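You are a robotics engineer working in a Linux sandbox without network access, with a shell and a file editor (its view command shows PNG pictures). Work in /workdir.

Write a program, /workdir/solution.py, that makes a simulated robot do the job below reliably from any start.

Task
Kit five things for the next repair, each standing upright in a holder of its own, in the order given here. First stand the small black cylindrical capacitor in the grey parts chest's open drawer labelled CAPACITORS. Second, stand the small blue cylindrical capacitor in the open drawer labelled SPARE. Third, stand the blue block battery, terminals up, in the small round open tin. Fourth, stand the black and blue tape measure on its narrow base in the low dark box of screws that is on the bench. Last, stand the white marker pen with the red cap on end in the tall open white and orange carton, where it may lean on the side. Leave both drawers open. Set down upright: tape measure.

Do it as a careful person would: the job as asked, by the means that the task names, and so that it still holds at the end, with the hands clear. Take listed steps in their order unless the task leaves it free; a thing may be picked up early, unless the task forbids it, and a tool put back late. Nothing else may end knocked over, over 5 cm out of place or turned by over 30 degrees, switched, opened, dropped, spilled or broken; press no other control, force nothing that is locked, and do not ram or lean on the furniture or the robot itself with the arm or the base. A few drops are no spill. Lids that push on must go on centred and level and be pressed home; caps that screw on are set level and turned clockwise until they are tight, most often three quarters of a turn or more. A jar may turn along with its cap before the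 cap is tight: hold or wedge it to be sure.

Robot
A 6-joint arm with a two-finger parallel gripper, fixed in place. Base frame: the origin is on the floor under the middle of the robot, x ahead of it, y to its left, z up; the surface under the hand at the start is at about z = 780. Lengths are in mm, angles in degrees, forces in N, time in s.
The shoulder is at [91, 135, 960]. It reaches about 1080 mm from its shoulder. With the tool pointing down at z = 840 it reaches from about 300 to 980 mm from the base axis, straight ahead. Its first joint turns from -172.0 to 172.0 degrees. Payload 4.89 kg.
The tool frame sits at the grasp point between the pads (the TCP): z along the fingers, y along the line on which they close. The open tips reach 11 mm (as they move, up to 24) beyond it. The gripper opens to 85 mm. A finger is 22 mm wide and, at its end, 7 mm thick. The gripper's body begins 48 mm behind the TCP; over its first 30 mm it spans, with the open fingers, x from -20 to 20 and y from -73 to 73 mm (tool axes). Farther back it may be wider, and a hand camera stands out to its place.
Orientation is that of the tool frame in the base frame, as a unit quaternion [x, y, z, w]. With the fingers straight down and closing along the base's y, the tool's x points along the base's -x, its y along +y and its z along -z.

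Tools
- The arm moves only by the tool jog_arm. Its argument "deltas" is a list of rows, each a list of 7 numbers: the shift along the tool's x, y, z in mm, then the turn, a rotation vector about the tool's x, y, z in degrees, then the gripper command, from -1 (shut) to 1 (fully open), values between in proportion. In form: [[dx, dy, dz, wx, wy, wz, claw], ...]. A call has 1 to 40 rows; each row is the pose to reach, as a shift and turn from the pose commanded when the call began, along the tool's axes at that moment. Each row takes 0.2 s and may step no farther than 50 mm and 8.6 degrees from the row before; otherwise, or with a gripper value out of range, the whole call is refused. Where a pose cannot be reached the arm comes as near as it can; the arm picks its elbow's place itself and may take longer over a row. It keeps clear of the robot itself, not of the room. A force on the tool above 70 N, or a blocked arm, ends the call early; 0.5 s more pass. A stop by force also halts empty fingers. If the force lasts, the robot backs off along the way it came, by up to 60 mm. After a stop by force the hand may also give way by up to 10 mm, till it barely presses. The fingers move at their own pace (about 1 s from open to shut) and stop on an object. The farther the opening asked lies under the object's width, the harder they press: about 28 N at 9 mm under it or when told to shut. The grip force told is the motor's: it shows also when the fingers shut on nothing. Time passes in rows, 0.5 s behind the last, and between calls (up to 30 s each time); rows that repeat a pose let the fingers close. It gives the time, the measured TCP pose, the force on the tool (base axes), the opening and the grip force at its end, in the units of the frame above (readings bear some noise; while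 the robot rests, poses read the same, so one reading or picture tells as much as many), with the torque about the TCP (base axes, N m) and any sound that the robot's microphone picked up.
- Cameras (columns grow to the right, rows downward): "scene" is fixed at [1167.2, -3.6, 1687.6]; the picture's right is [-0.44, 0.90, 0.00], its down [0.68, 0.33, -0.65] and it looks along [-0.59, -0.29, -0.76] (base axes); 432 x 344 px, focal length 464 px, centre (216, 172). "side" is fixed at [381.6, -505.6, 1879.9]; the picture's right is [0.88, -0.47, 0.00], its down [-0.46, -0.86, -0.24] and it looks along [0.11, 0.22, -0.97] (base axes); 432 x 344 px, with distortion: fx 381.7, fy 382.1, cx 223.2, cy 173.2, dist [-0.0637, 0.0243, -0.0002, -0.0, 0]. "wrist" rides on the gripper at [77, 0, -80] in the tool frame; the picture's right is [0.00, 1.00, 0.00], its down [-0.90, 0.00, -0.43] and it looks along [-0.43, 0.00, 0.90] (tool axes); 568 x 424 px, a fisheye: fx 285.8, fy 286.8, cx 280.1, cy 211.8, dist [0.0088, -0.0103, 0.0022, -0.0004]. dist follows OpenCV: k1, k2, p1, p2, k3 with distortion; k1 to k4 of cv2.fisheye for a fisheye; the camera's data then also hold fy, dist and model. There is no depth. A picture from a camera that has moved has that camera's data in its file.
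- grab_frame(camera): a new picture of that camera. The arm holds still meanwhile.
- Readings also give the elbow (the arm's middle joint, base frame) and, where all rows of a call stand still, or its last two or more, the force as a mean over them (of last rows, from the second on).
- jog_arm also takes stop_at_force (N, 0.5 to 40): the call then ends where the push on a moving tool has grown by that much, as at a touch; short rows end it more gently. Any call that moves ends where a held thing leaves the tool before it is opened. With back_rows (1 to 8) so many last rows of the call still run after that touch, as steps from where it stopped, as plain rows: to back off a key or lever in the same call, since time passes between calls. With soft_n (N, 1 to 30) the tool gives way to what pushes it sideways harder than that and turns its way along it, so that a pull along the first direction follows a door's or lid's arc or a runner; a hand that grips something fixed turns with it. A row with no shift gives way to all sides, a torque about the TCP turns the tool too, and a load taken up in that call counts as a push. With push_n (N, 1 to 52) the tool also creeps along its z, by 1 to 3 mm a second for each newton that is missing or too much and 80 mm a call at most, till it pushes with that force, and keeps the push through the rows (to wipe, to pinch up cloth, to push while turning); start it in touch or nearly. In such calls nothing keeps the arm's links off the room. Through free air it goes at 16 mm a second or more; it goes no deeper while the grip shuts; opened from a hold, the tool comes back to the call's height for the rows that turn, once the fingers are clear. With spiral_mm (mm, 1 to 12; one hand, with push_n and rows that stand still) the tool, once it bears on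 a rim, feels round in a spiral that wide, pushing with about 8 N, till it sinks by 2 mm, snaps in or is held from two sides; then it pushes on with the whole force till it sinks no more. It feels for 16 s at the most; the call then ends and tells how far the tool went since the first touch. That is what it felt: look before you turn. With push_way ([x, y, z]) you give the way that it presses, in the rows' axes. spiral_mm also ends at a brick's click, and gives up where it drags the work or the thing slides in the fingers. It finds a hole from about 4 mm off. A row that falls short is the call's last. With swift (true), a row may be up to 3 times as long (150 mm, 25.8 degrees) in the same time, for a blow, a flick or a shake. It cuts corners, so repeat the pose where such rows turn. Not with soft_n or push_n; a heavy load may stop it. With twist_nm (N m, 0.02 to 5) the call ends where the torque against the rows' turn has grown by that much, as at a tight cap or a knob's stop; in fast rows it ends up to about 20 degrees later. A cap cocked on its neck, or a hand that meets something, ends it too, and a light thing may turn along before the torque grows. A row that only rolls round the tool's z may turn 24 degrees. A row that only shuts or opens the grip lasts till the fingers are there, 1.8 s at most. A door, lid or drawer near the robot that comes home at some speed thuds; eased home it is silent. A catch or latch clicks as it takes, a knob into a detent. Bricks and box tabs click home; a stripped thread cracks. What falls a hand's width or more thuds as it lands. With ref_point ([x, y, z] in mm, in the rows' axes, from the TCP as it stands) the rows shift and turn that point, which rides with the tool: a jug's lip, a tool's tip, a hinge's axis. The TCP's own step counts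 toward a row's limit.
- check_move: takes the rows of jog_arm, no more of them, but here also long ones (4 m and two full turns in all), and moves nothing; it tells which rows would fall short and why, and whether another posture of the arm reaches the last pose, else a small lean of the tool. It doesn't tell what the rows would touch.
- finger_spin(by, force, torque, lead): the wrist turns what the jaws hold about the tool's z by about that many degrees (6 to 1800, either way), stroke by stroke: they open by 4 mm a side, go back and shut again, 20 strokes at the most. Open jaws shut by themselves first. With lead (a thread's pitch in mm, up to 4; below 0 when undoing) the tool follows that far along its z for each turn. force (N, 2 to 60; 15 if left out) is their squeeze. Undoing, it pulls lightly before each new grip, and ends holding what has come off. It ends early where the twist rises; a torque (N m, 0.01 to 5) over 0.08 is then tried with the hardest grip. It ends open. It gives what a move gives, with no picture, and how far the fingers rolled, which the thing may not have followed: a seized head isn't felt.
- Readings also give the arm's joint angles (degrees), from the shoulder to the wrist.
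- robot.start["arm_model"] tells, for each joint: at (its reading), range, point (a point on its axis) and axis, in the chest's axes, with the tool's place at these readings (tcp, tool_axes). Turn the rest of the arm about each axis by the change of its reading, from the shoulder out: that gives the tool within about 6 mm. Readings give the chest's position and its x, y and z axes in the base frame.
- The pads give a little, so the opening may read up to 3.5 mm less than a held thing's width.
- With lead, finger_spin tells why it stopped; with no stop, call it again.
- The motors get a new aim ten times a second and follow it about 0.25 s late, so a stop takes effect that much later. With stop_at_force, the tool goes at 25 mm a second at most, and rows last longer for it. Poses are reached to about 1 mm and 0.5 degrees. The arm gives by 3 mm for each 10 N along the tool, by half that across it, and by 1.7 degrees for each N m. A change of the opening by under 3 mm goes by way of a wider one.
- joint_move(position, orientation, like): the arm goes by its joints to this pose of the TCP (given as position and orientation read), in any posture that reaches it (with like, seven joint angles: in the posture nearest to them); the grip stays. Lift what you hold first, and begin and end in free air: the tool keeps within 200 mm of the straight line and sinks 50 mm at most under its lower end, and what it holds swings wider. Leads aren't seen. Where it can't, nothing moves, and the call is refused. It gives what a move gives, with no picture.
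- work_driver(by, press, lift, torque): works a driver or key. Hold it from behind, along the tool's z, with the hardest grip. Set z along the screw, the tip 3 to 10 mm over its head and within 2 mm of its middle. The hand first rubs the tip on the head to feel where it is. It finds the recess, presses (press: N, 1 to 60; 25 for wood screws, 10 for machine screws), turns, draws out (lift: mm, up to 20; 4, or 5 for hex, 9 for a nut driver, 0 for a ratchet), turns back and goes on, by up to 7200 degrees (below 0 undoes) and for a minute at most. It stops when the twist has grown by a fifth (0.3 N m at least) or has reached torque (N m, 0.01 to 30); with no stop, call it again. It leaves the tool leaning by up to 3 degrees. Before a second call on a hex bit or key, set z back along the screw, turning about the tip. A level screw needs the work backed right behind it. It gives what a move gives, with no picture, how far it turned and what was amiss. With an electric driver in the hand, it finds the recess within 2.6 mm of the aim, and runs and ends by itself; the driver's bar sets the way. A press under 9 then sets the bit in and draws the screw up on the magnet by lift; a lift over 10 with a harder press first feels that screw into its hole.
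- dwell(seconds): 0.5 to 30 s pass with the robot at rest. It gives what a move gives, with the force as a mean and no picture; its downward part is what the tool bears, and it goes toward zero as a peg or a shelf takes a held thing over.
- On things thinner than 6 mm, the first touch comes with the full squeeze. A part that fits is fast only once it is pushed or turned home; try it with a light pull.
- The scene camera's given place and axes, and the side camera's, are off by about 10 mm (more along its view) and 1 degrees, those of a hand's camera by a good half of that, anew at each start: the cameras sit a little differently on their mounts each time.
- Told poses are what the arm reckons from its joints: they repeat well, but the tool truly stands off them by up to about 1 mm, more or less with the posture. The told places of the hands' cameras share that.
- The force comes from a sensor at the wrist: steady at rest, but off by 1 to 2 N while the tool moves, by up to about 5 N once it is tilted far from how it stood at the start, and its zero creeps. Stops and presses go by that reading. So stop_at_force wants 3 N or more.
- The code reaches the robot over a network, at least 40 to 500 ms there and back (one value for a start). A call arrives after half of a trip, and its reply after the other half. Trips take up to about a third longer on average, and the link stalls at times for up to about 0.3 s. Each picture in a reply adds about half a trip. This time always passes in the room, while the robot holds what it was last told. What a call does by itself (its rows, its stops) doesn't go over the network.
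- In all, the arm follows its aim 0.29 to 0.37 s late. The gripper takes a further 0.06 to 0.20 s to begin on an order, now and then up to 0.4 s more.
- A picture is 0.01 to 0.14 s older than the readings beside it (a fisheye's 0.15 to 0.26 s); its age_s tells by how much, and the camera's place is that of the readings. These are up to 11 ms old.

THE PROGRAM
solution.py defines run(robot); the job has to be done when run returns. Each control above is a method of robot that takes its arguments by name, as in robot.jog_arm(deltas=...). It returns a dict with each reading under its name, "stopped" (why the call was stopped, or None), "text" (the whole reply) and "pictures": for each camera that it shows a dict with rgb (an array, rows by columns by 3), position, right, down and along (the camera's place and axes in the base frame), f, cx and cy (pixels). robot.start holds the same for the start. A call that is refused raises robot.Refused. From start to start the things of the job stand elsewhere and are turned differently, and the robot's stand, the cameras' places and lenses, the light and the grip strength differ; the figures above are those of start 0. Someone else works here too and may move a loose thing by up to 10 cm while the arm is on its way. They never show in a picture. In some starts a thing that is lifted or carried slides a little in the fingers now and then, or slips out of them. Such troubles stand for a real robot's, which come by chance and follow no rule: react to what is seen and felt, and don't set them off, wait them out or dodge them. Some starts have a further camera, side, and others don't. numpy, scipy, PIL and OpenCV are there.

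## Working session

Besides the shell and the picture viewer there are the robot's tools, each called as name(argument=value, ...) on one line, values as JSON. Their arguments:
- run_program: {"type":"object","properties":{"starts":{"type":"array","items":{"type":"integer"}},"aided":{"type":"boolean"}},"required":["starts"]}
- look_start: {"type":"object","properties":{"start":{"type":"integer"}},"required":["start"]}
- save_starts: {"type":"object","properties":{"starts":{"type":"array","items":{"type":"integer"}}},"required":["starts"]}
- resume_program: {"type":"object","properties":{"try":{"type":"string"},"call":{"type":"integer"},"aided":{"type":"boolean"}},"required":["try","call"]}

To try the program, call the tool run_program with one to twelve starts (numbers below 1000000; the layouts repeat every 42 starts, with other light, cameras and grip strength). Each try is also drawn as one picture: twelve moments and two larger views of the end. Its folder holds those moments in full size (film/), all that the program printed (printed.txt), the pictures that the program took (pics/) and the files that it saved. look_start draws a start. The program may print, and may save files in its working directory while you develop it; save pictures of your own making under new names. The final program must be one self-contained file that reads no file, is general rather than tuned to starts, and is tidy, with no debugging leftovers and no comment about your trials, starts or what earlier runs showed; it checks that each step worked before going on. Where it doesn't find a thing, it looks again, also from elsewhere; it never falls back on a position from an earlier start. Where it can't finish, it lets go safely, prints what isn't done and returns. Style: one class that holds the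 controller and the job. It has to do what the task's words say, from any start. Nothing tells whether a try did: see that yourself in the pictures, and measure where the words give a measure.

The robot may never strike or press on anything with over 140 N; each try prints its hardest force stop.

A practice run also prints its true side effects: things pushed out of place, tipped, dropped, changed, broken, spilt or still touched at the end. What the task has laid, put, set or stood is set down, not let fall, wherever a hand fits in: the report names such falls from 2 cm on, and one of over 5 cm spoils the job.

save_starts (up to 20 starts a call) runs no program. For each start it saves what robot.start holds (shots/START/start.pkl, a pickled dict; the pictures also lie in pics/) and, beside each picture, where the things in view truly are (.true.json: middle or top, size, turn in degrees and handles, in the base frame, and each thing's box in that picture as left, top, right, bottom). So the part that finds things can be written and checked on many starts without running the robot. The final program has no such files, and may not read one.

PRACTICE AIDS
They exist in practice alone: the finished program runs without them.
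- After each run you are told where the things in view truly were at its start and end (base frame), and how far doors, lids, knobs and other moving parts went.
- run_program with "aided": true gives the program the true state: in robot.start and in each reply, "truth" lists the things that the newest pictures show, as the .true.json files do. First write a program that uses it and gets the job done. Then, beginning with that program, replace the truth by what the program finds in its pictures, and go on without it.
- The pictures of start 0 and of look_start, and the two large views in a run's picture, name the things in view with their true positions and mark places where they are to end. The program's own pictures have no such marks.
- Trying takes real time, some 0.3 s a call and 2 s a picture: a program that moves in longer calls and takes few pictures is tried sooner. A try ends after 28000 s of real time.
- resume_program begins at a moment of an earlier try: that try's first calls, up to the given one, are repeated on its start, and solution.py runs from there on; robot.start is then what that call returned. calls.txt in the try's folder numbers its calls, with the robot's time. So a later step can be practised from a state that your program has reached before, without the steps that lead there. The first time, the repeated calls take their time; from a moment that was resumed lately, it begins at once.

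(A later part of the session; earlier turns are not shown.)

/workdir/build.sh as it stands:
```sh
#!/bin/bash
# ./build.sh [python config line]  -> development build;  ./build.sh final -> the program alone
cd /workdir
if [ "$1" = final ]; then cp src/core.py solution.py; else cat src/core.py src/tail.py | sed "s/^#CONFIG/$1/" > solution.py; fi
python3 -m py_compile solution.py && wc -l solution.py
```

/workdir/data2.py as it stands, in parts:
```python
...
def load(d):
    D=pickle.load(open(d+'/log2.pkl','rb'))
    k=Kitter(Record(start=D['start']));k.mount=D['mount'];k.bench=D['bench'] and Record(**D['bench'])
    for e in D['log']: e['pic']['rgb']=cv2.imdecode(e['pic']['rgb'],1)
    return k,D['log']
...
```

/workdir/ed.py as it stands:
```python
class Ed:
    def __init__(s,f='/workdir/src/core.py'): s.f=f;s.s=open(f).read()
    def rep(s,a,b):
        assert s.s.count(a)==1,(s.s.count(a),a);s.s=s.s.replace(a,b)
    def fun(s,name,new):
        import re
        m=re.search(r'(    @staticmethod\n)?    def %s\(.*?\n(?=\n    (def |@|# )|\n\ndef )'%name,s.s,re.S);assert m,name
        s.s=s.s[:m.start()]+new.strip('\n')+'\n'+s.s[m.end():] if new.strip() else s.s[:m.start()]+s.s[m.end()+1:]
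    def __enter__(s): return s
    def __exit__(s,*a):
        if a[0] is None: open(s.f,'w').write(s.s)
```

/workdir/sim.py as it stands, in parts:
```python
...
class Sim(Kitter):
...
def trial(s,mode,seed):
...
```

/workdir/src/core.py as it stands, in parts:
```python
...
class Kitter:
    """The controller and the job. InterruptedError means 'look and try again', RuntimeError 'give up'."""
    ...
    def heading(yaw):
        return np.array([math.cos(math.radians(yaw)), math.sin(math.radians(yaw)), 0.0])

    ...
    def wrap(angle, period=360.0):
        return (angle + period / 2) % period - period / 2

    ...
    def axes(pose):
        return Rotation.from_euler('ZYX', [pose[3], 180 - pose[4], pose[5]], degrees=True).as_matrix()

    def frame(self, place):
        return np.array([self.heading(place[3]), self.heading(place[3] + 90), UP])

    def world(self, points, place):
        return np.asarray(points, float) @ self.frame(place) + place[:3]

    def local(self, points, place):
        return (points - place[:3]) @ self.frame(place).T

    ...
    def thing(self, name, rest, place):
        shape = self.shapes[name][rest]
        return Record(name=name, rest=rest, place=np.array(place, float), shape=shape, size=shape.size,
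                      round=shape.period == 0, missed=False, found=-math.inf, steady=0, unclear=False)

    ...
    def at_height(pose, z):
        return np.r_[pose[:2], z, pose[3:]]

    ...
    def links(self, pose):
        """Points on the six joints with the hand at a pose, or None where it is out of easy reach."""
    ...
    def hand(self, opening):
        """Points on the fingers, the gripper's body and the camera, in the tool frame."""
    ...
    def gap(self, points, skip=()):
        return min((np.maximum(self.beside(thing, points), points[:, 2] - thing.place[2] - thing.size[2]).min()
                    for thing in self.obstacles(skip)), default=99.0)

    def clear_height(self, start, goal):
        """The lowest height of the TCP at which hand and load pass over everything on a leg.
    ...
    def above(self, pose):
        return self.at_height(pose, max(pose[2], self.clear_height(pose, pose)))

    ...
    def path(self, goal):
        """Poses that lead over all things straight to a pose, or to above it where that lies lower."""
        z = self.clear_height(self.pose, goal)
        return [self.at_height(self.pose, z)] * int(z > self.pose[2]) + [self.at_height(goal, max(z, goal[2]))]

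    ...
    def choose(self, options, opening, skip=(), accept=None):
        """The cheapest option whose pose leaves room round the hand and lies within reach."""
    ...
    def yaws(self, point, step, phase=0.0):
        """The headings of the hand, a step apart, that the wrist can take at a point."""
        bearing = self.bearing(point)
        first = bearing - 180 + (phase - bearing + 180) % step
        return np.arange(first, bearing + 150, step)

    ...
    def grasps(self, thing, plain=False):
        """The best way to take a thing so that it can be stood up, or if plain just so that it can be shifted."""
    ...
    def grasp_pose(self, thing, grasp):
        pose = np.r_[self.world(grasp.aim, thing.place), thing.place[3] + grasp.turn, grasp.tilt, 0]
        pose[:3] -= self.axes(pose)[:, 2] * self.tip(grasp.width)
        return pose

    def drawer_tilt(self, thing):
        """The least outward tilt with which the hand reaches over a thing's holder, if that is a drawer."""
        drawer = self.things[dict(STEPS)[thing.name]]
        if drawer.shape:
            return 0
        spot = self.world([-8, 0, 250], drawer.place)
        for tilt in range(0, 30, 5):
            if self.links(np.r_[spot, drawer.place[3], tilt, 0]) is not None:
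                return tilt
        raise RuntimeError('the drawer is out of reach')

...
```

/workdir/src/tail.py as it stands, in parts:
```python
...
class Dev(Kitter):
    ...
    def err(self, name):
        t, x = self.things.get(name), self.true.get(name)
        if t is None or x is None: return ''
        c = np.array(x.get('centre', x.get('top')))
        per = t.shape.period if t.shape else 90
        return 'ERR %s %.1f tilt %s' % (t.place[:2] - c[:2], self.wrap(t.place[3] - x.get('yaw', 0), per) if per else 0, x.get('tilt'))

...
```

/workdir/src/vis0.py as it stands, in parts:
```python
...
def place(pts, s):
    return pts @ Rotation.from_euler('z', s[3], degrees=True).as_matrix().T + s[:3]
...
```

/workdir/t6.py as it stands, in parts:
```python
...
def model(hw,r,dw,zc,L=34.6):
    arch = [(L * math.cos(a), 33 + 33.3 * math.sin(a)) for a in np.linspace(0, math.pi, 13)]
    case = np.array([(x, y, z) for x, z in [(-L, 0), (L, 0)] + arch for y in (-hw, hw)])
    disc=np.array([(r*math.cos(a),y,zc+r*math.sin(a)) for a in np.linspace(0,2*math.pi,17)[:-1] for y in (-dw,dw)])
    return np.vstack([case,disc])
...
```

```bash
cd /workdir && sed -i 's/\[-8, 0, 250\]/[-8, 0, 240]/' src/core.py && (OMP_NUM_THREADS=1 timeout 560 python3 sim.py move 0-10 > v/move.txt & OMP_NUM_THREADS=1 timeout 560 python3 sim.py fall 0-10 > v/fall.txt; wait); grep -E "FAIL|Counter" v/move.txt v/fall.txt | cut -c1-200; grep -c FAR v/move.txt v/fall.txt; grep FAR v/move.txt v/fall.txt | grep -o "FAR:[a-z_/]*" | sort | uniq -c
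```

```text
v/move.txt:2 29 FAIL the hand has no room at the black capacitor | carton up gap 12 r 701 | 
v/move.txt:5 25 FAIL the hand has no room at the holder | screw box up gap 13 r 539 | blac/up/0 blue/up/0 batt/up/0 tape/up/0
v/move.txt:9 34 FAIL the hand has no room at the holder | carton up gap 13 r 584 | blac/up/0 blue/up/0 batt/up/0 tape/up/0
v/move.txt:Counter({'ok': 397, 'FAIL the hand has no room at the holder': 2, 'FAIL the hand has no room at the black capacitor': 1})
v/fall.txt:0 29 FAIL the hand has no room at the black capacitor | black capacitor side gap 13 r 634 | 
v/fall.txt:0 37 FAIL the hand has no room at the black capacitor | black capacitor side gap 16 r 704 | 
v/fall.txt:1 7 FAIL the hand has no room at the battery | battery edge gap 20 r 556 | blac/up/0 blue/up/0
v/fall.txt:1 20 FAIL the hand has no room at the blue capacitor | blue capacitor side gap 20 r 444 | blac/up/5
v/fall.txt:1 27 FAIL the hand has no room at the battery | battery up gap 4 r 518 | blac/up/5 blue/up/5
v/fall.txt:1 28 FAIL the hand has no room at the tape measure | tape measure side gap 7 r 502 | blac/up/5 blue/up/5 batt/up/0
v/fall.txt:3 8 FAIL the hand has no room at the tape measure | tape measure side gap 13 r 673 | blac/up/5 blue/up/5 batt/up/0
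v/fall.txt:3 36 FAIL the hand has no room at the blue capacitor | blue capacitor side gap 13 r 561 | blac/up/5
v/fall.txt:4 26 FAIL the hand has no room at the black capacitor | black capacitor side gap 4 r 706 | 
v/fall.txt:4 35 FAIL the hand has no room at the battery | battery edge gap 4 r 608 | blac/up/5 blue/up/5
v/fall.txt:5 8 FAIL the hand has no room at the battery | battery side gap 19 r 551 | blac/up/5 blue/up/5
v/fall.txt:6 26 FAIL the hand has no room at the battery | battery up gap 4 r 528 | blac/up/15 blue/up/15
v/fall.txt:7 31 FAIL the black capacitor would not go in | black capacitor side gap 59 r 364 | blac/side/0 blac/side/0 blac/side/0 blac/side/0 blac/side/0 blac/side/0 blac/side/0 blac/side/0 blac/side
v/fall.txt:7 32 FAIL the hand has no room at the black capacitor | black capacitor side gap 19 r 573 | 
v/fall.txt:8 1 FAIL the hand has no room at the blue capacitor | blue capacitor side gap 18 r 541 | blac/up/0
v/fall.txt:8 2 FAIL the hand has no room at the blue capacitor | blue capacitor side gap 16 r 494 | blac/up/5
v/fall.txt:9 7 FAIL the hand has no room at the battery | battery side gap 13 r 480 | blac/up/0 blue/up/0
v/fall.txt:9 10 FAIL the hand has no room at the blue capacitor | blue capacitor side gap 17 r 562 | blac/up/5
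v/fall.txt:9 19 FAIL the hand has no room at the battery | battery edge gap 6 r 601 | blac/up/0 blue/up/0
v/fall.txt:9 32 FAIL the hand has no room at the battery | battery edge gap 8 r 835 | blac/up/15 blue/up/15
v/fall.txt:9 39 FAIL the hand has no room at the black capacitor | black capacitor side gap 11 r 743 | 
v/fall.txt:Counter({'ok': 379, 'FAIL the hand has no room at the battery': 8, 'FAIL the hand has no room at the black capacitor': 5, 'FAIL the hand has no room at the blue capacitor': 5, 'FAIL the han
v/move.txt:10
v/fall.txt:11
      2 FAR:lower/put_down
     21 FAR:pick/pick
     19 FAR:travel/pick
```

```bash
cd /workdir && cat > t23.py <<'E'
from sim import *
import sim
old=Sim.send
def send(s,poses,**k):
    r=old(s,poses,**k)
    if s.links(s.pose) is None: print('  far',s.pose,'above',s.clear_height(s.pose,s.pose),[h for h in range(800,1100,10) if s.links(s.at_height(s.pose,h)) is not None][::3])
    return r
Sim.send=send
trial(21,'',0)
op=Sim.put_down
def pd(s,raised,accept=None):
    t=s.load.thing;op(s,raised,accept);print('put',t.place,s.pose,t.unclear,s.grasps(t) is not None)
Sim.put_down=pd
print(trial(31,'fall',7)[1:])
E
python3 t23.py | head -12; grep FAR v/move.txt v/fall.txt | cut -c1-170
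```

```text
  far [770.55 -10.95 950.44  26.   -45.     0.  ] above 948.9996870157198 [800, 830, 860, 890, 920]
  far [770.55 -10.95 950.44  26.   -45.     0.  ] above 948.9996870157198 [800, 830, 860, 890, 920]
put [ 295.65 -278.48  780.    210.  ] [ 295.65 -278.48  882.45   30.      0.      0.  ] False False
put [ 295.65 -278.48  780.    210.  ] [ 295.65 -278.48  882.45   30.      0.      0.  ] False False
put [ 295.65 -278.48  780.    210.  ] [ 295.65 -278.48  882.45   30.      0.      0.  ] False False
put [ 295.65 -278.48  780.    210.  ] [ 295.65 -278.48  882.45   30.      0.      0.  ] False False
put [ 295.65 -278.48  780.    210.  ] [ 295.65 -278.48  882.45   30.      0.      0.  ] False False
put [ 295.65 -278.48  780.    210.  ] [ 295.65 -278.48  882.45   30.      0.      0.  ] False False
put [ 295.65 -278.48  780.    210.  ] [ 295.65 -278.48  882.45   30.      0.      0.  ] False False
put [ 295.65 -278.48  780.    210.  ] [ 295.65 -278.48  882.45   30.      0.      0.  ] False False
put [ 295.65 -278.48  780.    210.  ] [ 295.65 -278.48  882.45   30.      0.      0.  ] False False
put [ 295.65 -278.48  780.    210.  ] [ 295.65 -278.48  882.45   30.      0.      0.  ] False False
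v/move.txt:0 21 ok | battery up gap 37 r 545 | blac/up/5 blue/up/5 batt/up/0 tape/up/0 mark/side/-45 FAR:travel/pick FAR:pick/pick
v/move.txt:1 21 ok | screw box up gap 47 r 544 | blac/up/5 blue/up/5 batt/up/0 tape/up/0 mark/side/-45 FAR:travel/pick FAR:pick/pick
v/move.txt:2 21 ok | tin up gap 21 r 467 | blac/up/5 blue/up/5 batt/up/0 tape/up/0 mark/side/-45 FAR:travel/pick FAR:pick/pick
v/move.txt:3 21 ok | screw box up gap 45 r 523 | blac/up/5 blue/up/5 batt/up/0 tape/up/0 mark/side/-45 FAR:travel/pick FAR:pick/pick
v/move.txt:4 21 ok | blue capacitor up gap 49 r 544 | blac/up/5 blue/up/5 batt/up/0 tape/up/0 mark/side/-45 FAR:travel/pick FAR:pick/pick
v/move.txt:5 21 ok | blue capacitor up gap 19 r 545 | blac/up/5 blue/up/5 batt/up/0 tape/up/0 mark/side/-45 FAR:travel/pick FAR:pick/pick
v/move.txt:6 21 ok | tape measure up gap 68 r 734 | blac/up/5 blue/up/5 batt/up/0 tape/up/0 mark/side/-45 FAR:travel/pick FAR:pick/pick
v/move.txt:7 21 ok | tape measure up gap 27 r 727 | blac/up/5 blue/up/5 batt/up/0 tape/up/0 mark/side/-45 FAR:travel/pick FAR:pick/pick
v/move.txt:8 21 ok | blue capacitor up gap 90 r 616 | blac/up/5 blue/up/5 batt/up/0 tape/up/0 mark/side/-45 FAR:travel/pick FAR:pick/pick
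v/move.txt:9 21 ok | blue capacitor up gap 63 r 556 | blac/up/5 blue/up/5 batt/up/0 tape/up/0 mark/side/-45 FAR:travel/pick FAR:pick/pick
v/fall.txt:0 21 ok | tape measure up gap 28 r 736 | blac/up/5 blue/up/5 batt/up/0 tape/up/0 mark/side/-45 FAR:travel/pick FAR:pick/pick
v/fall.txt:1 21 ok | blue capacitor side gap 138 r 667 | blac/up/5 blue/side/0 blue/side/-52 blue/up/5 batt/up/0 tape/up/0 mark/side/-45 FAR:travel/pick FAR:pick/pick
v/fall.txt:2 21 ok | blue capacitor up gap 113 r 657 | blac/up/5 blue/up/5 batt/up/0 tape/up/0 mark/side/-45 FAR:travel/pick FAR:pick/pick
v/fall.txt:3 21 ok | tape measure up gap 147 r 961 | blac/up/5 blue/up/5 batt/up/0 tape/up/15 tape/up/0 mark/side/-45 FAR:travel/pick FAR:pick/pick
v/fall.txt:4 1 ok | battery side gap 4 r 444 | blac/up/0 blue/up/0 batt/side/-52 FAR:pick/pick FAR:pick/pick batt/up/0 tape/up/0 mark/side/0 mark/side/-45
v/fall.txt:4 21 ok | black capacitor up gap 25 r 614 | blac/up/5 blue/up/5 batt/up/0 tape/up/0 mark/side/-45 FAR:travel/pick FAR:pick/pick
v/fall.txt:6 21 ok | blue capacitor side gap 98 r 711 | blac/up/5 blue/side/0 blue/side/-52 blue/up/5 batt/up/0 tape/up/0 mark/side/-45 FAR:travel/pick FAR:pick/pick
v/fall.txt:7 21 ok | battery side gap 55 r 573 | blac/up/5 blue/up/5 batt/side/-52 batt/up/0 tape/up/0 mark/side/-45 FAR:travel/pick FAR:pick/pick
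v/fall.txt:8 21 ok | black capacitor side gap 23 r 594 | blac/side/-52 blac/up/5 blue/up/5 batt/up/0 tape/up/0 mark/side/-45 FAR:travel/pick FAR:pick/pick
v/fall.txt:9 8 ok | tape measure side gap 4 r 728 | blac/up/5 blue/up/5 batt/up/0 tape/side/-30 FAR:lower/put_down tape/side/-52 FAR:lower/put_down tape/up/0 mark/side/0 
v/fall.txt:9 21 ok | blue capacitor up gap 14 r 538 | blac/up/5 blue/up/5 batt/up/0 tape/up/0 mark/side/-45 FAR:travel/pick FAR:pick/pick
```

```bash
cd /workdir && cat > t23.py <<'E'
from sim import *
op=Sim.put_down
def pd(s,raised,accept=None):
    t=s.load.thing;op(s,raised,accept)
    for e in range(-8,9,2):
        p=t.place.copy();t.place=p+[0,0,0,e];g=s.grasps(t);t.place=p;print(e,g and g.pose, g and s.links(g.pose)[3:].round())
    sys.exit()
Sim.put_down=pd
print(trial(31,'fall',7)[1:])
E
python3 t23.py | head -40; python3 - <<'E'
import sys; sys.path.insert(0,'/workdir')
from data2 import *
k,L=load('/workdir/runs/018_start28'); print(k.arm)
E
```

```text
-8 None None
-6 [ 280.33 -285.31  805.72 -156.    -52.      0.  ] [[   2. -256. 1017.]
 [ 125. -287. 1017.]
 [ 178. -331.  893.]]
-4 [ 279.46 -286.38  804.54 -154.    -57.      0.  ] [[  -7. -274. 1008.]
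 [ 115. -308. 1008.]
 [ 172. -339.  882.]]
-2 None None
0 None None
2 [ 280.38 -288.03  804.54 -148.    -57.      0.  ] [[  -1. -302. 1010.]
 [ 123. -329. 1010.]
 [ 179. -351.  882.]]
4 [ 281.74 -287.86  805.72 -146.    -52.      0.  ] [[  12. -298. 1021.]
 [ 137. -321. 1021.]
 [ 189. -350.  893.]]
6 [ 282.08 -288.34  805.72 -144.    -52.      0.  ] [[  15. -306. 1022.]
 [ 140. -328. 1022.]
 [ 192. -354.  893.]]
8 [ 282.43 -288.81  805.72 -142.    -52.      0.  ] [[  18. -314. 1023.]
 [ 143. -334. 1023.]
 [ 194. -358.  893.]]
namespace(at=array([-40.89,   0.02,  81.42,  81.46,  90.  , -40.91]), range=array([[-170.,  170.],
       [ -95.,  112.],
       [   2.,  164.],
       [ -66.,  273.],
       [-170.,  170.],
       [-175.,  175.]]), point=array([[  60. ,    0. ,    0. ],
       [ 150.3,  104.3,    0. ],
       [  64.7,    5.2,  425. ],
       [ 357.7, -248.5,  483.3],
       [ 440.9, -152.5,  483.3],
       [ 516.5, -218. ,  383.4]]), axis=array([[ 0.  ,  0.  ,  1.  ],
       [ 0.65,  0.76,  0.  ],
       [ 0.65,  0.76,  0.  ],
       [-0.65, -0.76,  0.  ],
       [-0.76,  0.65, -0.  ],
       [ 0.  , -0.  , -1.  ]]), tcp=array([ 516.5, -218.1,  241.3]), tool=array([[-1., -0.,  0.],
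       [-0.,  1., -0.],
       [-0., -0., -1.]]), chest=array([ -0. ,  -0.1, 960. ]))
```

```bash
cd /workdir && python3 - <<'E'
from ed import Ed
with Ed() as e:
    e.rep('''        arm, wanted = self.arm, self.axes(pose)
        angles = arm.at.copy()
''','''        arm, angles = self.arm, self.arm.at.copy()
''')
    e.rep('''        for _ in range(25):
            turn, shift''','''        for share in np.minimum(np.arange(-3, 27) / 5, 1).clip(0):
            wanted = self.axes(np.r_[pose[:4], share * pose[4:]])
            turn, shift''')
    e.rep("if np.linalg.norm(error) < 0.5:","if share == 1 and np.linalg.norm(error) < 0.5:")
    e.rep('''                    if span < 75 and (span == width or thing.rest == 'up'):
                        ways.append(([0, 0, depth + abs(tilt) / 5], yaw, tilt, span, abs(tilt) / 6))
''','''                    offsets = (0, -length / 4, length / 4) if thing.rest != 'up' and span == width else (0,)
                    if span < 75 and (span == width or 'capacitor' not in thing.name):
                        ways += [([along, 0, depth + abs(tilt) / 5], yaw, tilt, span, abs(tilt) / 6 + 4 * bool(along))
                                 for along in offsets]
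''')
    e.rep('''        return self.choose(options, lambda option: option.opening, [thing])''','''        return self.choose(options, lambda option: option.opening, [thing], least=-3 if plain else 1.5)''')
    e.rep('''        return self.choose(options, lambda _: self.load.width + 6, skip)''','''        return self.choose(options, lambda _: self.load.width + 6, skip, least=-6)''')
    e.rep('''    def choose(self, options, opening, skip=(), accept=None):
        """The cheapest option whose pose leaves room round the hand and lies within reach."""''','''    def choose(self, options, opening, skip=(), accept=None, least=1.5):
        """The cheapest option whose pose lies within reach and leaves the least room, or more, round the hand."""''')
    e.rep('''            if gap > 1.5:
                ranked.append((option.cost - min(gap, 12), option))''','''            if gap > least:
                ranked.append((option.cost - min(gap, 12) + 8 * max(3 - gap, 0), option))''')
E
python3 t23.py | grep -c None; (OMP_NUM_THREADS=1 timeout 570 python3 sim.py move 0-10 > v/move.txt & OMP_NUM_THREADS=1 timeout 570 python3 sim.py fall 0-10 > v/fall.txt; wait); grep -E "FAIL|Counter" v/move.txt v/fall.txt | cut -c1-200; tail -n1 v/move.txt v/fall.txt
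```

```text
3
v/move.txt:0 5 FAIL the hand has no room at the holder | marker side gap 34 r 714 | blac/up/15
v/move.txt:0 13 FAIL the hand has no room at the holder | carton up gap 201 r 913 | blac/up/15
v/move.txt:0 15 FAIL the drawer is out of reach | carton up gap 72 r 502 | 
v/move.txt:0 26 FAIL the hand has no room at the holder | marker side gap 157 r 858 | blac/up/15
v/move.txt:0 32 FAIL the drawer is out of reach | carton up gap 17 r 712 | 
v/move.txt:0 33 FAIL the hand has no room at the holder | carton up gap 47 r 625 | blac/up/15
v/move.txt:0 39 FAIL the hand has no room at the holder | carton up gap 11 r 772 | blac/up/20 FAR:lower/put_in blue/up/20
v/move.txt:1 5 FAIL the hand has no room at the holder | battery up gap 22 r 567 | blac/up/15
v/move.txt:1 13 FAIL the hand has no room at the holder | battery up gap 91 r 525 | blac/up/15
v/move.txt:1 15 FAIL the drawer is out of reach | screw box up gap 36 r 673 | 
v/move.txt:1 26 FAIL the hand has no room at the holder | black capacitor up gap 76 r 771 | blac/up/15
v/move.txt:1 32 FAIL the drawer is out of reach | blue capacitor up gap 208 r 770 | 
v/move.txt:1 33 FAIL the hand has no room at the holder | tape measure up gap 97 r 625 | blac/up/15
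v/move.txt:1 39 FAIL the hand has no room at the holder | tin up gap 53 r 742 | blac/up/20 FAR:lower/put_in blue/up/20
v/move.txt:2 5 FAIL the hand has no room at the holder | tape measure up gap 16 r 617 | blac/up/15
v/move.txt:2 13 FAIL the hand has no room at the holder | blue capacitor up gap 67 r 653 | blac/up/15
v/move.txt:2 15 FAIL the drawer is out of reach | marker side gap 175 r 847 | 
v/move.txt:2 26 FAIL the hand has no room at the holder | carton up gap 65 r 721 | blac/up/15
v/move.txt:2 32 FAIL the drawer is out of reach | screw box up gap 120 r 501 | 
v/move.txt:2 33 FAIL the hand has no room at the holder | black capacitor up gap 77 r 635 | blac/up/15
v/move.txt:2 39 FAIL the hand has no room at the holder | marker side gap 18 r 758 | blac/up/20 FAR:lower/put_in blue/up/20
v/move.txt:3 5 FAIL the hand has no room at the holder | screw box up gap 23 r 751 | blac/up/15
v/move.txt:3 13 FAIL the hand has no room at the holder | battery up gap 103 r 560 | blac/up/15
v/move.txt:3 15 FAIL the drawer is out of reach | marker side gap 205 r 896 | 
v/move.txt:3 26 FAIL the hand has no room at the holder | blue capacitor up gap 87 r 688 | blac/up/15
v/move.txt:3 32 FAIL the drawer is out of reach | tin up gap 69 r 676 | 
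v/move.txt:3 33 FAIL the hand has no room at the holder | battery up gap 43 r 557 | blac/up/15
v/move.txt:3 39 FAIL the hand has no room at the holder | black capacitor up gap 41 r 616 | blac/up/20 FAR:lower/put_in blue/up/20
v/move.txt:4 5 FAIL the hand has no room at the holder | battery up gap 38 r 559 | blac/up/15
v/move.txt:4 13 FAIL the hand has no room at the holder | battery up gap 49 r 567 | blac/up/15
v/move.txt:4 15 FAIL the drawer is out of reach | battery up gap 37 r 802 | 
v/move.txt:4 26 FAIL the hand has no room at the holder | tape measure up gap 35 r 648 | blac/up/15
v/move.txt:4 32 FAIL the drawer is out of reach | marker side gap 108 r 866 | 
v/move.txt:4 33 FAIL the hand has no room at the holder | battery up gap 33 r 555 | blac/up/15
v/move.txt:4 39 FAIL the hand has no room at the holder | tin up gap 62 r 777 | blac/up/20 FAR:lower/put_in blue/up/20
v/move.txt:5 5 FAIL the hand has no room at the holder | marker side gap 34 r 746 | blac/up/15
v/move.txt:5 13 FAIL the hand has no room at the holder | carton up gap 116 r 821 | blac/up/15
v/move.txt:5 15 FAIL the drawer is out of reach | blue capacitor up gap 108 r 602 | 
v/move.txt:5 26 FAIL the hand has no room at the holder | tape measure up gap 59 r 716 | blac/up/15
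v/move.txt:5 32 FAIL the drawer is out of reach | marker side gap 64 r 850 | 
v/move.txt:5 33 FAIL the hand has no room at the holder | tape measure up gap 58 r 690 | blac/up/15
v/move.txt:5 39 FAIL the hand has no room at the holder | black capacitor up gap 86 r 567 | blac/up/20 FAR:lower/put_in blue/up/20
v/move.txt:6 5 FAIL the hand has no room at the holder | blue capacitor up gap 108 r 496 | blac/up/15
v/move.txt:6 13 FAIL the hand has no room at the holder | battery up gap 87 r 567 | blac/up/15
v/move.txt:6 15 FAIL the drawer is out of reach | marker side gap 146 r 771 | 
v/move.txt:6 26 FAIL the hand has no room at the holder | tin up gap 133 r 682 | blac/up/15
v/move.txt:6 32 FAIL the drawer is out of reach | battery up gap 10 r 674 | 
v/move.txt:6 33 FAIL the hand has no room at the holder | screw box up gap 30 r 788 | blac/up/15
v/move.txt:6 39 FAIL the hand has no room at the holder | carton up gap 64 r 814 | blac/up/20 FAR:lower/put_in blue/up/20
v/move.txt:7 5 FAIL the hand has no room at the holder | blue capacitor up gap 53 r 507 | blac/up/15
v/move.txt:7 13 FAIL the hand has no room at the holder | tin up gap 30 r 632 | blac/up/15
v/move.txt:7 15 FAIL the drawer is out of reach | battery up gap 52 r 775 | 
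v/move.txt:7 26 FAIL the hand has no room at the holder | battery up gap 25 r 626 | blac/up/15
v/move.txt:7 32 FAIL the drawer is out of reach | black capacitor up gap 22 r 576 | 
v/move.txt:7 33 FAIL the hand has no room at the holder | marker side gap 27 r 734 | blac/up/15
v/move.txt:7 39 FAIL the hand has no room at the holder | carton up gap 27 r 737 | blac/up/20 FAR:lower/put_in blue/up/20
v/move.txt:8 5 FAIL the hand has no room at the holder | battery up gap 50 r 527 | blac/up/15
v/move.txt:8 13 FAIL the hand has no room at the holder | tin up gap 31 r 580 | blac/up/15
v/move.txt:8 15 FAIL the drawer is out of reach | carton up gap 27 r 627 | 
v/fall.txt:0 5 FAIL the hand has no room at the holder | black capacitor up gap 40 r 507 | blac/up/15
v/fall.txt:0 13 FAIL the hand has no room at the holder | marker side gap 103 r 857 | blac/up/15
v/fall.txt:0 15 FAIL the drawer is out of reach | tape measure up gap 22 r 656 | 
v/fall.txt:0 26 FAIL the hand has no room at the holder | marker side gap 214 r 880 | blac/up/15
v/fall.txt:0 32 FAIL the drawer is out of reach | marker side gap 80 r 689 | 
v/fall.txt:0 33 FAIL the hand has no room at the holder | battery edge gap 137 r 673 | blac/up/15
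v/fall.txt:0 37 FAIL the hand has no room at the black capacitor | black capacitor side gap 16 r 704 | 
v/fall.txt:0 39 FAIL the hand has no room at the holder | battery side gap 10 r 784 | blac/up/20 FAR:lower/put_in blue/up/20
v/fall.txt:1 5 FAIL the hand has no room at the holder | battery edge gap 78 r 601 | blac/up/15
v/fall.txt:1 13 FAIL the hand has no room at the holder | blue capacitor up gap 80 r 717 | blac/up/15
v/fall.txt:1 15 FAIL the drawer is out of reach | black capacitor up gap 14 r 604 | 
v/fall.txt:1 26 FAIL the hand has no room at the holder | blue capacitor up gap 74 r 806 | blac/up/15
v/fall.txt:1 32 FAIL the drawer is out of reach | marker side gap 258 r 886 | 
v/fall.txt:1 33 FAIL the hand has no room at the holder | tape measure side gap 6 r 711 | blac/up/15
v/fall.txt:1 39 FAIL the hand has no room at the holder | marker side gap 84 r 772 | blac/up/20 FAR:lower/put_in blue/up/20
v/fall.txt:2 5 FAIL the hand has no room at the holder | battery side gap 85 r 604 | blac/up/15
v/fall.txt:2 13 FAIL the hand has no room at the holder | tape measure up gap 36 r 819 | blac/up/15
v/fall.txt:2 15 FAIL the drawer is out of reach | marker side gap 129 r 828 | 
v/fall.txt:2 26 FAIL the hand has no room at the holder | tape measure side gap 13 r 666 | blac/up/15
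v/fall.txt:2 32 FAIL the drawer is out of reach | battery edge gap 43 r 687 | 
v/fall.txt:2 33 FAIL the hand has no room at the holder | black capacitor up gap 15 r 683 | blac/up/15
v/fall.txt:2 39 FAIL the hand has no room at the holder | marker side gap 13 r 753 | blac/up/20 FAR:lower/put_in blue/up/20
v/fall.txt:3 5 FAIL the hand has no room at the holder | battery up gap 94 r 716 | blac/up/15
v/fall.txt:3 13 FAIL the hand has no room at the holder | battery side gap 50 r 653 | blac/up/15
v/fall.txt:3 15 FAIL the drawer is out of reach | black capacitor side gap 52 r 782 | blac/side/-52
v/fall.txt:3 26 FAIL the hand has no room at the holder | blue capacitor up gap 141 r 778 | blac/up/15
v/fall.txt:3 32 FAIL the drawer is out of reach | tape measure side gap 38 r 632 | 
v/fall.txt:3 33 FAIL the hand has no room at the holder | black capacitor side gap 133 r 754 | blac/side/0 blac/side/-52 blac/up/15
v/fall.txt:3 39 FAIL the hand has no room at the holder | black capacitor up gap 22 r 793 | blac/up/20 FAR:lower/put_in blue/up/20
v/fall.txt:4 5 FAIL the hand has no room at the holder | blue capacitor side gap 62 r 529 | blac/up/15
v/fall.txt:4 13 FAIL the hand has no room at the holder | marker side gap 94 r 917 | blac/up/15
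v/fall.txt:4 15 FAIL the drawer is out of reach | black capacitor side gap 28 r 712 | blac/side/-15 blac/side/-52
v/fall.txt:4 26 FAIL the hand has no room at the black capacitor | black capacitor side gap 4 r 706 | 
v/fall.txt:4 32 FAIL the drawer is out of reach | battery up gap 41 r 776 | 
v/fall.txt:4 33 FAIL the hand has no room at the holder | tape measure side gap 46 r 667 | blac/up/15
v/fall.txt:4 39 FAIL the hand has no room at the holder | battery side gap 70 r 845 | blac/up/20 FAR:lower/put_in blue/up/20
v/fall.txt:5 5 FAIL the hand has no room at the holder | marker side gap 97 r 876 | blac/up/15
v/fall.txt:5 13 FAIL the hand has no room at the holder | marker side gap 144 r 756 | blac/up/15
v/fall.txt:5 15 FAIL the drawer is out of reach | black capacitor side gap 60 r 649 | blac/side/-15 blac/side/-52
v/fall.txt:5 26 FAIL the hand has no room at the holder | battery edge gap 7 r 588 | blac/up/15
v/fall.txt:5 32 FAIL the drawer is out of reach | tape measure up gap 59 r 644 | 
v/fall.txt:5 33 FAIL the hand has no room at the holder | tape measure side gap 27 r 841 | blac/up/15
v/fall.txt:5 39 FAIL the hand has no room at the holder | battery side gap 76 r 831 | blac/up/20 FAR:lower/put_in blue/up/20
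v/fall.txt:6 5 FAIL the hand has no room at the holder | marker side gap 73 r 613 | blac/up/15
v/fall.txt:6 13 FAIL the hand has no room at the holder | tape measure side gap 42 r 906 | blac/up/15
v/fall.txt:6 15 FAIL the drawer is out of reach | marker side gap 90 r 737 | 
v/fall.txt:6 26 FAIL the hand has no room at the holder | battery up gap 4 r 528 | blac/up/15
v/fall.txt:6 32 FAIL the drawer is out of reach | tape measure side gap 58 r 592 | 
v/fall.txt:6 33 FAIL the hand has no room at the holder | tape measure up gap 148 r 844 | blac/up/15
v/fall.txt:6 39 FAIL the hand has no room at the holder | marker side gap 71 r 770 | blac/up/20 FAR:lower/put_in blue/up/20
v/fall.txt:7 5 FAIL the hand has no room at the holder | blue capacitor up gap 45 r 503 | blac/up/15
v/fall.txt:7 13 FAIL the hand has no room at the holder | battery edge gap 53 r 659 | blac/up/15
v/fall.txt:7 15 FAIL the drawer is out of reach | blue capacitor up gap 107 r 615 | 
==> v/move.txt <==
8 15 FAIL the drawer is out of reach | carton up gap 27 r 627 | 

==> v/fall.txt <==
7 15 FAIL the drawer is out of reach | blue capacitor up gap 107 r 615 | /workdir/src/core.py:241: RuntimeWarning: divide by zero encountered in scalar divide
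  angles += change * min(1, 25 / np.abs(change).max())
/workdir/src/core.py:241: RuntimeWarning: divide by zero encountered in scalar divide
  angles += change * min(1, 25 / np.abs(change).max())
```

```bash
cd /workdir && python3 - <<'E'
from ed import Ed
with Ed() as e:
    e.rep('''        model = robot.start['arm_model']
        turning = np.any(model['axis'], axis=1)
        self.arm = Record(**{key: np.array(model[key], float)[turning] for key in ('at', 'range', 'point', 'axis')},
                          tcp=np.array(model['tcp']), tool=np.array(model['tool_axes']).T,
                          chest=np.array(robot.start['chest position']))
''','''        self.arm = self.build(robot.start['arm_model'], robot.start['chest position'])
''')
    e.rep('''    # The arm

''','''    # The arm

    def build(self, model, chest):
        """The arm's measures: upper arm, forearm and wrist link swing in an upright plane, set off to one side."""
        turning = np.any(model['axis'], axis=1)
        at, limits, point, axis = (np.array(model[key], float)[turning] for key in ('at', 'range', 'point', 'axis'))
        tool = (model['tcp'] - point[4]) @ axis[5]
        joints = self.local(np.vstack([point[1:4], model['tcp'] - tool * axis[5]]), np.r_[point[0], at[0]])
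        return Record(base=point[0] + chest, tool=tool, offset=joints[3, 1], limits=limits + [10, -8],
                      lengths=np.linalg.norm(np.diff(joints[:, ::2], axis=0), axis=1))

''')
    e.fun('bearing','''
    def bearing(self, point):
        return math.degrees(math.atan2(point[1] - self.arm.base[1], point[0] - self.arm.base[0]))
''')
    e.fun('links','''
    def wrist(self, pose):
        """Points along the wrist's links with the hand at a pose, or None where that is out of easy reach."""
        arm, (upper, fore, link) = self.arm, self.arm.lengths
        centre = pose[:3] - arm.tool * self.axes(pose)[:, 2]
        radius = np.linalg.norm((centre - arm.base)[:2])
        plane = np.r_[arm.base, self.bearing(centre) - math.degrees(math.asin(min(arm.offset / radius, 1)))]
        turn = Rotation.from_matrix(self.frame(plane) @ self.axes(pose) @ self.axes(np.zeros(6)).T)
        pitch, bend, spin = turn.as_euler('YXZ', degrees=True)
        joint = self.local(centre, plane) - link * self.heading(-pitch)[[0, 2, 1]]
        cosine = (joint[0] ** 2 + joint[2] ** 2 - upper ** 2 - fore ** 2) / (2 * upper * fore)
        elbow = math.acos(np.clip(cosine, -1, 1))
        lean = math.atan2(joint[0], joint[2]) - math.atan2(fore * math.sin(elbow), upper + fore * math.cos(elbow))
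        angles = np.array([plane[3], math.degrees(lean), math.degrees(elbow), math.degrees(lean + elbow) - pitch,
                           90 - bend, plane[3] - pose[3] + self.wrap(pose[3] - plane[3] - spin)])
        if radius < arm.offset + 20 or np.any((angles < arm.limits[:, 0]) | (angles > arm.limits[:, 1])):
            return None
        inner, outer = self.world([joint * [1, 0, 1], joint], plane)
        return np.vstack([np.linspace(inner, outer, 4), np.linspace(outer, centre, 3)])

    def reaches(self, pose):
        return self.wrist(pose) is not None
''')
    e.rep('''            joints = self.links(option.pose)
            if joints is None or self.links(self.above(option.pose)) is None:
                continue
            wrist = np.vstack([np.linspace(joints[3], joints[4], 4), np.linspace(joints[4], joints[5], 3)])
            if self.gap(wrist) > 65 and (accept is None or accept(option)):
                return option
''','''            if (self.reaches(option.pose) and self.gap(self.wrist(option.pose)) > 65
                    and self.reaches(self.above(option.pose)) and (accept is None or accept(option))):
                return option
''')
    import re
    e.s=e.s.replace("self.links(pose := self.pose + [0, 0, 0, yaw, 0, 0]) is not None","self.reaches(pose := self.pose + [0, 0, 0, yaw, 0, 0])")
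    e.s=re.sub(r"self\.links\((.*?)\) is not None",r"self.reaches(\1)",e.s)
E
grep -n "links\|reaches(" src/core.py; sed -i 's/s.links(s.pose) is None/not s.reaches(s.pose)/' sim.py; cat > t24.py <<'E'
from data2 import *
import core_018,time
D=pickle.load(open('runs/018_start28/log2.pkl','rb'))
a=Kitter(Record(start=D['start']));b=core_018.Kitter(Record(start=D['start']));print(a.arm)
rng=np.random.default_rng(0);n=[0,0,0,0];err=[]
for i in range(1500):
    bear=rng.uniform(-70,30);p=np.r_[rng.uniform(330,1000)*a.heading(bear)[:2],rng.uniform(800,1080),bear+rng.uniform(-180,150),rng.uniform(-57,52),rng.choice([0,0,15])]
    x,y=a.wrist(p),b.links(p);n[2*(x is not None)+(y is not None)]+=1
    if x is not None and y is not None: err.append(np.linalg.norm(x[3]-y[4]))
    if x is None and y is not None: print(p,y[3:].round().ravel())
print('neither, only numeric, only analytic, both',n,np.percentile(err,[50,95,99,100]))
E
python3 t24.py | tail -20
```

```text
227:        """Points along the wrist's links with the hand at a pose, or None where that is out of easy reach."""
245:    def reaches(self, pose):
312:        return all(self.reaches(pose) for pose in poses[:1] + between)
326:            if self.reaches(path[-1]):
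338:            if (self.reaches(option.pose) and self.gap(self.wrist(option.pose)) > 65
339:                    and self.reaches(self.above(option.pose)) and (accept is None or accept(option))):
895:            if self.reaches(np.r_[spot, drawer.place[3], tilt, 0]):
1061:        turned = next((pose for yaw in (25, -25) if self.reaches(pose := self.pose + [0, 0, 0, yaw, 0, 0])),
namespace(base=array([ 60. ,  -0.1, 960. ]), tool=np.float64(242.0348), offset=np.float64(133.97559611563364), limits=array([[-160.,  162.],
       [ -85.,  104.],
       [  12.,  156.],
       [ -56.,  265.],
       [-160.,  162.],
       [-165.,  167.]]), lengths=array([425.  , 391.93, 100.06]))
neither, only numeric, only analytic, both [221, 0, 0, 1279] [0.11 0.39 0.47 0.54]
```

```bash
cd /workdir && (OMP_NUM_THREADS=1 timeout 570 python3 sim.py move 0-10 > v/move.txt & OMP_NUM_THREADS=1 timeout 570 python3 sim.py fall 0-10 > v/fall.txt; wait); grep -E "FAIL|Counter" v/move.txt v/fall.txt | cut -c1-200 | head -30; tail -n1 v/move.txt v/fall.txt | cut -c1-200
```

```text
v/move.txt:Counter({'ok': 400})
v/fall.txt:0 37 FAIL the hand has no room at the black capacitor | black capacitor side gap 16 r 704 | 
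v/fall.txt:4 26 FAIL the hand has no room at the black capacitor | black capacitor side gap 4 r 706 | 
v/fall.txt:4 35 FAIL the battery would not go in | battery edge gap 4 r 608 | blac/up/5 blue/up/5 batt/edge/-15 batt/edge/0 batt/edge/0 batt/edge/0 batt/edge/0 batt/edge/0 batt/edge/0 batt/edge/0 batt
v/fall.txt:7 31 FAIL the black capacitor would not go in | black capacitor side gap 59 r 364 | blac/side/0 blac/side/0 blac/side/0 blac/side/0 blac/side/0 blac/side/0 blac/side/0 blac/side/0 blac/side
v/fall.txt:7 32 FAIL the hand has no room at the black capacitor | black capacitor side gap 19 r 573 | 
v/fall.txt:8 2 FAIL the hand has no room at the blue capacitor | blue capacitor side gap 16 r 494 | blac/up/5
v/fall.txt:9 10 FAIL the hand has no room at the blue capacitor | blue capacitor side gap 17 r 562 | blac/up/5
v/fall.txt:Counter({'ok': 393, 'FAIL the hand has no room at the black capacitor': 3, 'FAIL the hand has no room at the blue capacitor': 2, 'FAIL the battery would not go in': 1, 'FAIL the black capac
==> v/move.txt <==
Counter({'ok': 400})

==> v/fall.txt <==
Counter({'ok': 393, 'FAIL the hand has no room at the black capacitor': 3, 'FAIL the hand has no room at the blue capacitor': 2, 'FAIL the battery would not go in': 1, 'FAIL the black capacitor would 
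```

```bash
cd /workdir && cat > t23.py <<'E'
from sim import *
op=Sim.put_down
def pd(s,raised,accept=None):
    t=s.load.thing;op(s,raised,accept)
    if len(s.events)<5: return
    for e in range(-8,9,2):
        p=t.place.copy();t.place=p+[0,0,0,e];g=s.grasps(t)
        out=[]
        for tilt in (-52,-57):
          for yaw in s.yaws(t.place,360,t.place[3]):
            o=Record(aim=[max(10,t.size[0]/2.6)-t.size[0]/2,0,11],turn=yaw-t.place[3],tilt=tilt,width=16);q=s.grasp_pose(t,o)
            out.append((round(yaw),round(s.gap(s.hand(26)@s.axes(q).T+q[:3],[t]),1),s.reaches(q),s.reaches(s.above(q)),s.reaches(q) and round(s.gap(s.wrist(q)))))
        t.place=p;print(e,g is not None,out)
    raise RuntimeError('x')
Sim.put_down=pd
print(trial(31,'fall',7)[1:])
print(trial(35,'fall',4)[1:])
E
python3 t23.py | head -40
```

```text
-8 False [(-158, np.float64(0.2), True, True, 139), (-158, np.float64(1.3), True, True, 133)]
-6 True [(-156, np.float64(2.6), True, True, 139), (-156, np.float64(3.5), True, True, 133)]
-4 True [(-154, np.float64(1.0), True, True, 139), (-154, np.float64(2.0), True, True, 134)]
-2 False [(-152, np.float64(-0.4), True, True, 139), (-152, np.float64(0.9), True, True, 135)]
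0 False [(-150, np.float64(-0.7), True, True, 137), (-150, np.float64(0.8), True, True, 135)]
2 True [(-148, np.float64(0.1), True, True, 137), (-148, np.float64(1.0), True, True, 136)]
4 True [(-146, np.float64(1.7), True, True, 137), (-146, np.float64(1.0), True, True, 137)]
6 True [(-144, np.float64(3.9), True, True, 137), (-144, np.float64(1.0), True, True, 138)]
8 True [(-142, np.float64(6.3), True, True, 137), (-142, np.float64(1.0), True, True, 134)]
('FAIL x', 'black capacitor side gap 59 r 364')
-8 True [(22, np.float64(9.6), True, True, 89), (22, np.float64(9.0), True, True, 84)]
-6 True [(24, np.float64(6.8), True, True, 88), (24, np.float64(6.1), True, True, 76)]
-4 True [(26, np.float64(4.2), True, True, 87), (26, np.float64(3.4), True, True, 72)]
-2 False [(28, np.float64(1.6), True, True, 87), (28, np.float64(0.7), True, True, 72)]
0 False [(30, np.float64(1.5), True, True, 81), (30, np.float64(-1.9), True, True, 71)]
2 True [(32, np.float64(4.6), True, True, 74), (32, np.float64(0.9), True, True, 71)]
4 True [(34, np.float64(7.7), True, True, 67), (34, np.float64(4.1), True, True, 70)]
6 False [(36, np.float64(10.8), True, True, 60), (36, np.float64(7.3), True, True, 63)]
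8 False [(38, np.float64(7.7), True, True, 55), (38, np.float64(5.7), True, True, 55)]
('FAIL x', 'battery edge gap 4 r 608')
```

```bash
cd /workdir && python3 - <<'E'
from ed import Ed
with Ed() as e:
    e.rep('''            gap = self.gap(self.hand(opening(option)) @ self.axes(option.pose).T + option.pose[:3], skip)
            if gap > least:
                ranked.append((option.cost - min(gap, 12) + 8 * max(3 - gap, 0), option))
        for _, option in sorted(ranked, key=lambda entry: entry[0]):
            if (self.reaches(option.pose) and self.gap(self.wrist(option.pose)) > 65
''','''            option.gap = self.gap(self.hand(opening(option)) @ self.axes(option.pose).T + option.pose[:3], skip)
        for option in sorted(options, key=lambda option: option.cost - min(option.gap, 12) - 8 * min(option.gap - 3, 0)):
            if (option.gap > least and self.reaches(option.pose) and self.gap(self.wrist(option.pose)) > 65
''')
    e.rep('''        ranked = []
        for option in options:''','''        for option in options:''')
    e.rep("for error in (-5, 5):","for error in (-5, 0, 5):")
    e.rep("        return all(grasps)\n","        return all(grasp and grasp.gap > 5 for grasp in grasps)\n")
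E
sed -n 330,345p src/core.py; ./build.sh; OMP_NUM_THREADS=1 timeout 500 python3 - <<'E'
from sim import *
for s,seed in ((31,7),(35,4),(8,9),(1,4)):
    k,res,note=trial(s,'fall',seed);print(res,note,k.events)
E
```

```text
    def choose(self, options, opening, skip=(), accept=None, least=1.5):
        """The cheapest option whose pose lies within reach and leaves the least room, or more, round the hand."""
        for option in options:
            option.gap = self.gap(self.hand(opening(option)) @ self.axes(option.pose).T + option.pose[:3], skip)
        for option in sorted(options, key=lambda option: option.cost - min(option.gap, 12) - 8 * min(option.gap - 3, 0)):
            if (option.gap > least and self.reaches(option.pose) and self.gap(self.wrist(option.pose)) > 65
                    and self.reaches(self.above(option.pose)) and (accept is None or accept(option))):
                return option
        return None

    def yaws(self, point, step, phase=0.0):
        """The headings of the hand, a step apart, that the wrist can take at a point."""
        bearing = self.bearing(point)
        first = bearing - 180 + (phase - bearing + 180) % step
        return np.arange(first, bearing + 150, step)

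1296 solution.py
ok black capacitor side gap 59 r 364 ['blac/side/0', 'blac/side/-52', 'blac/up/0', 'blue/up/0', 'batt/up/0', 'tape/up/0', 'mark/side/-45']
ok battery edge gap 4 r 608 ['blac/up/5', 'blue/up/5', 'batt/edge/-15', 'batt/edge/-52', 'batt/up/0', 'tape/up/0', 'mark/side/0', 'mark/side/-38']
ok tape measure side gap 4 r 728 ['blac/up/5', 'blue/up/5', 'batt/up/0', 'tape/side/-15', 'tape/side/-52', 'FAR:lower/put_down', 'tape/up/0', 'mark/side/0', 'mark/side/-38']
ok battery side gap 4 r 444 ['blac/up/0', 'blue/up/0', 'batt/side/-52', 'FAR:pick/pick', 'FAR:pick/pick', 'batt/up/0', 'tape/up/0', 'mark/side/0', 'mark/side/-45']
```

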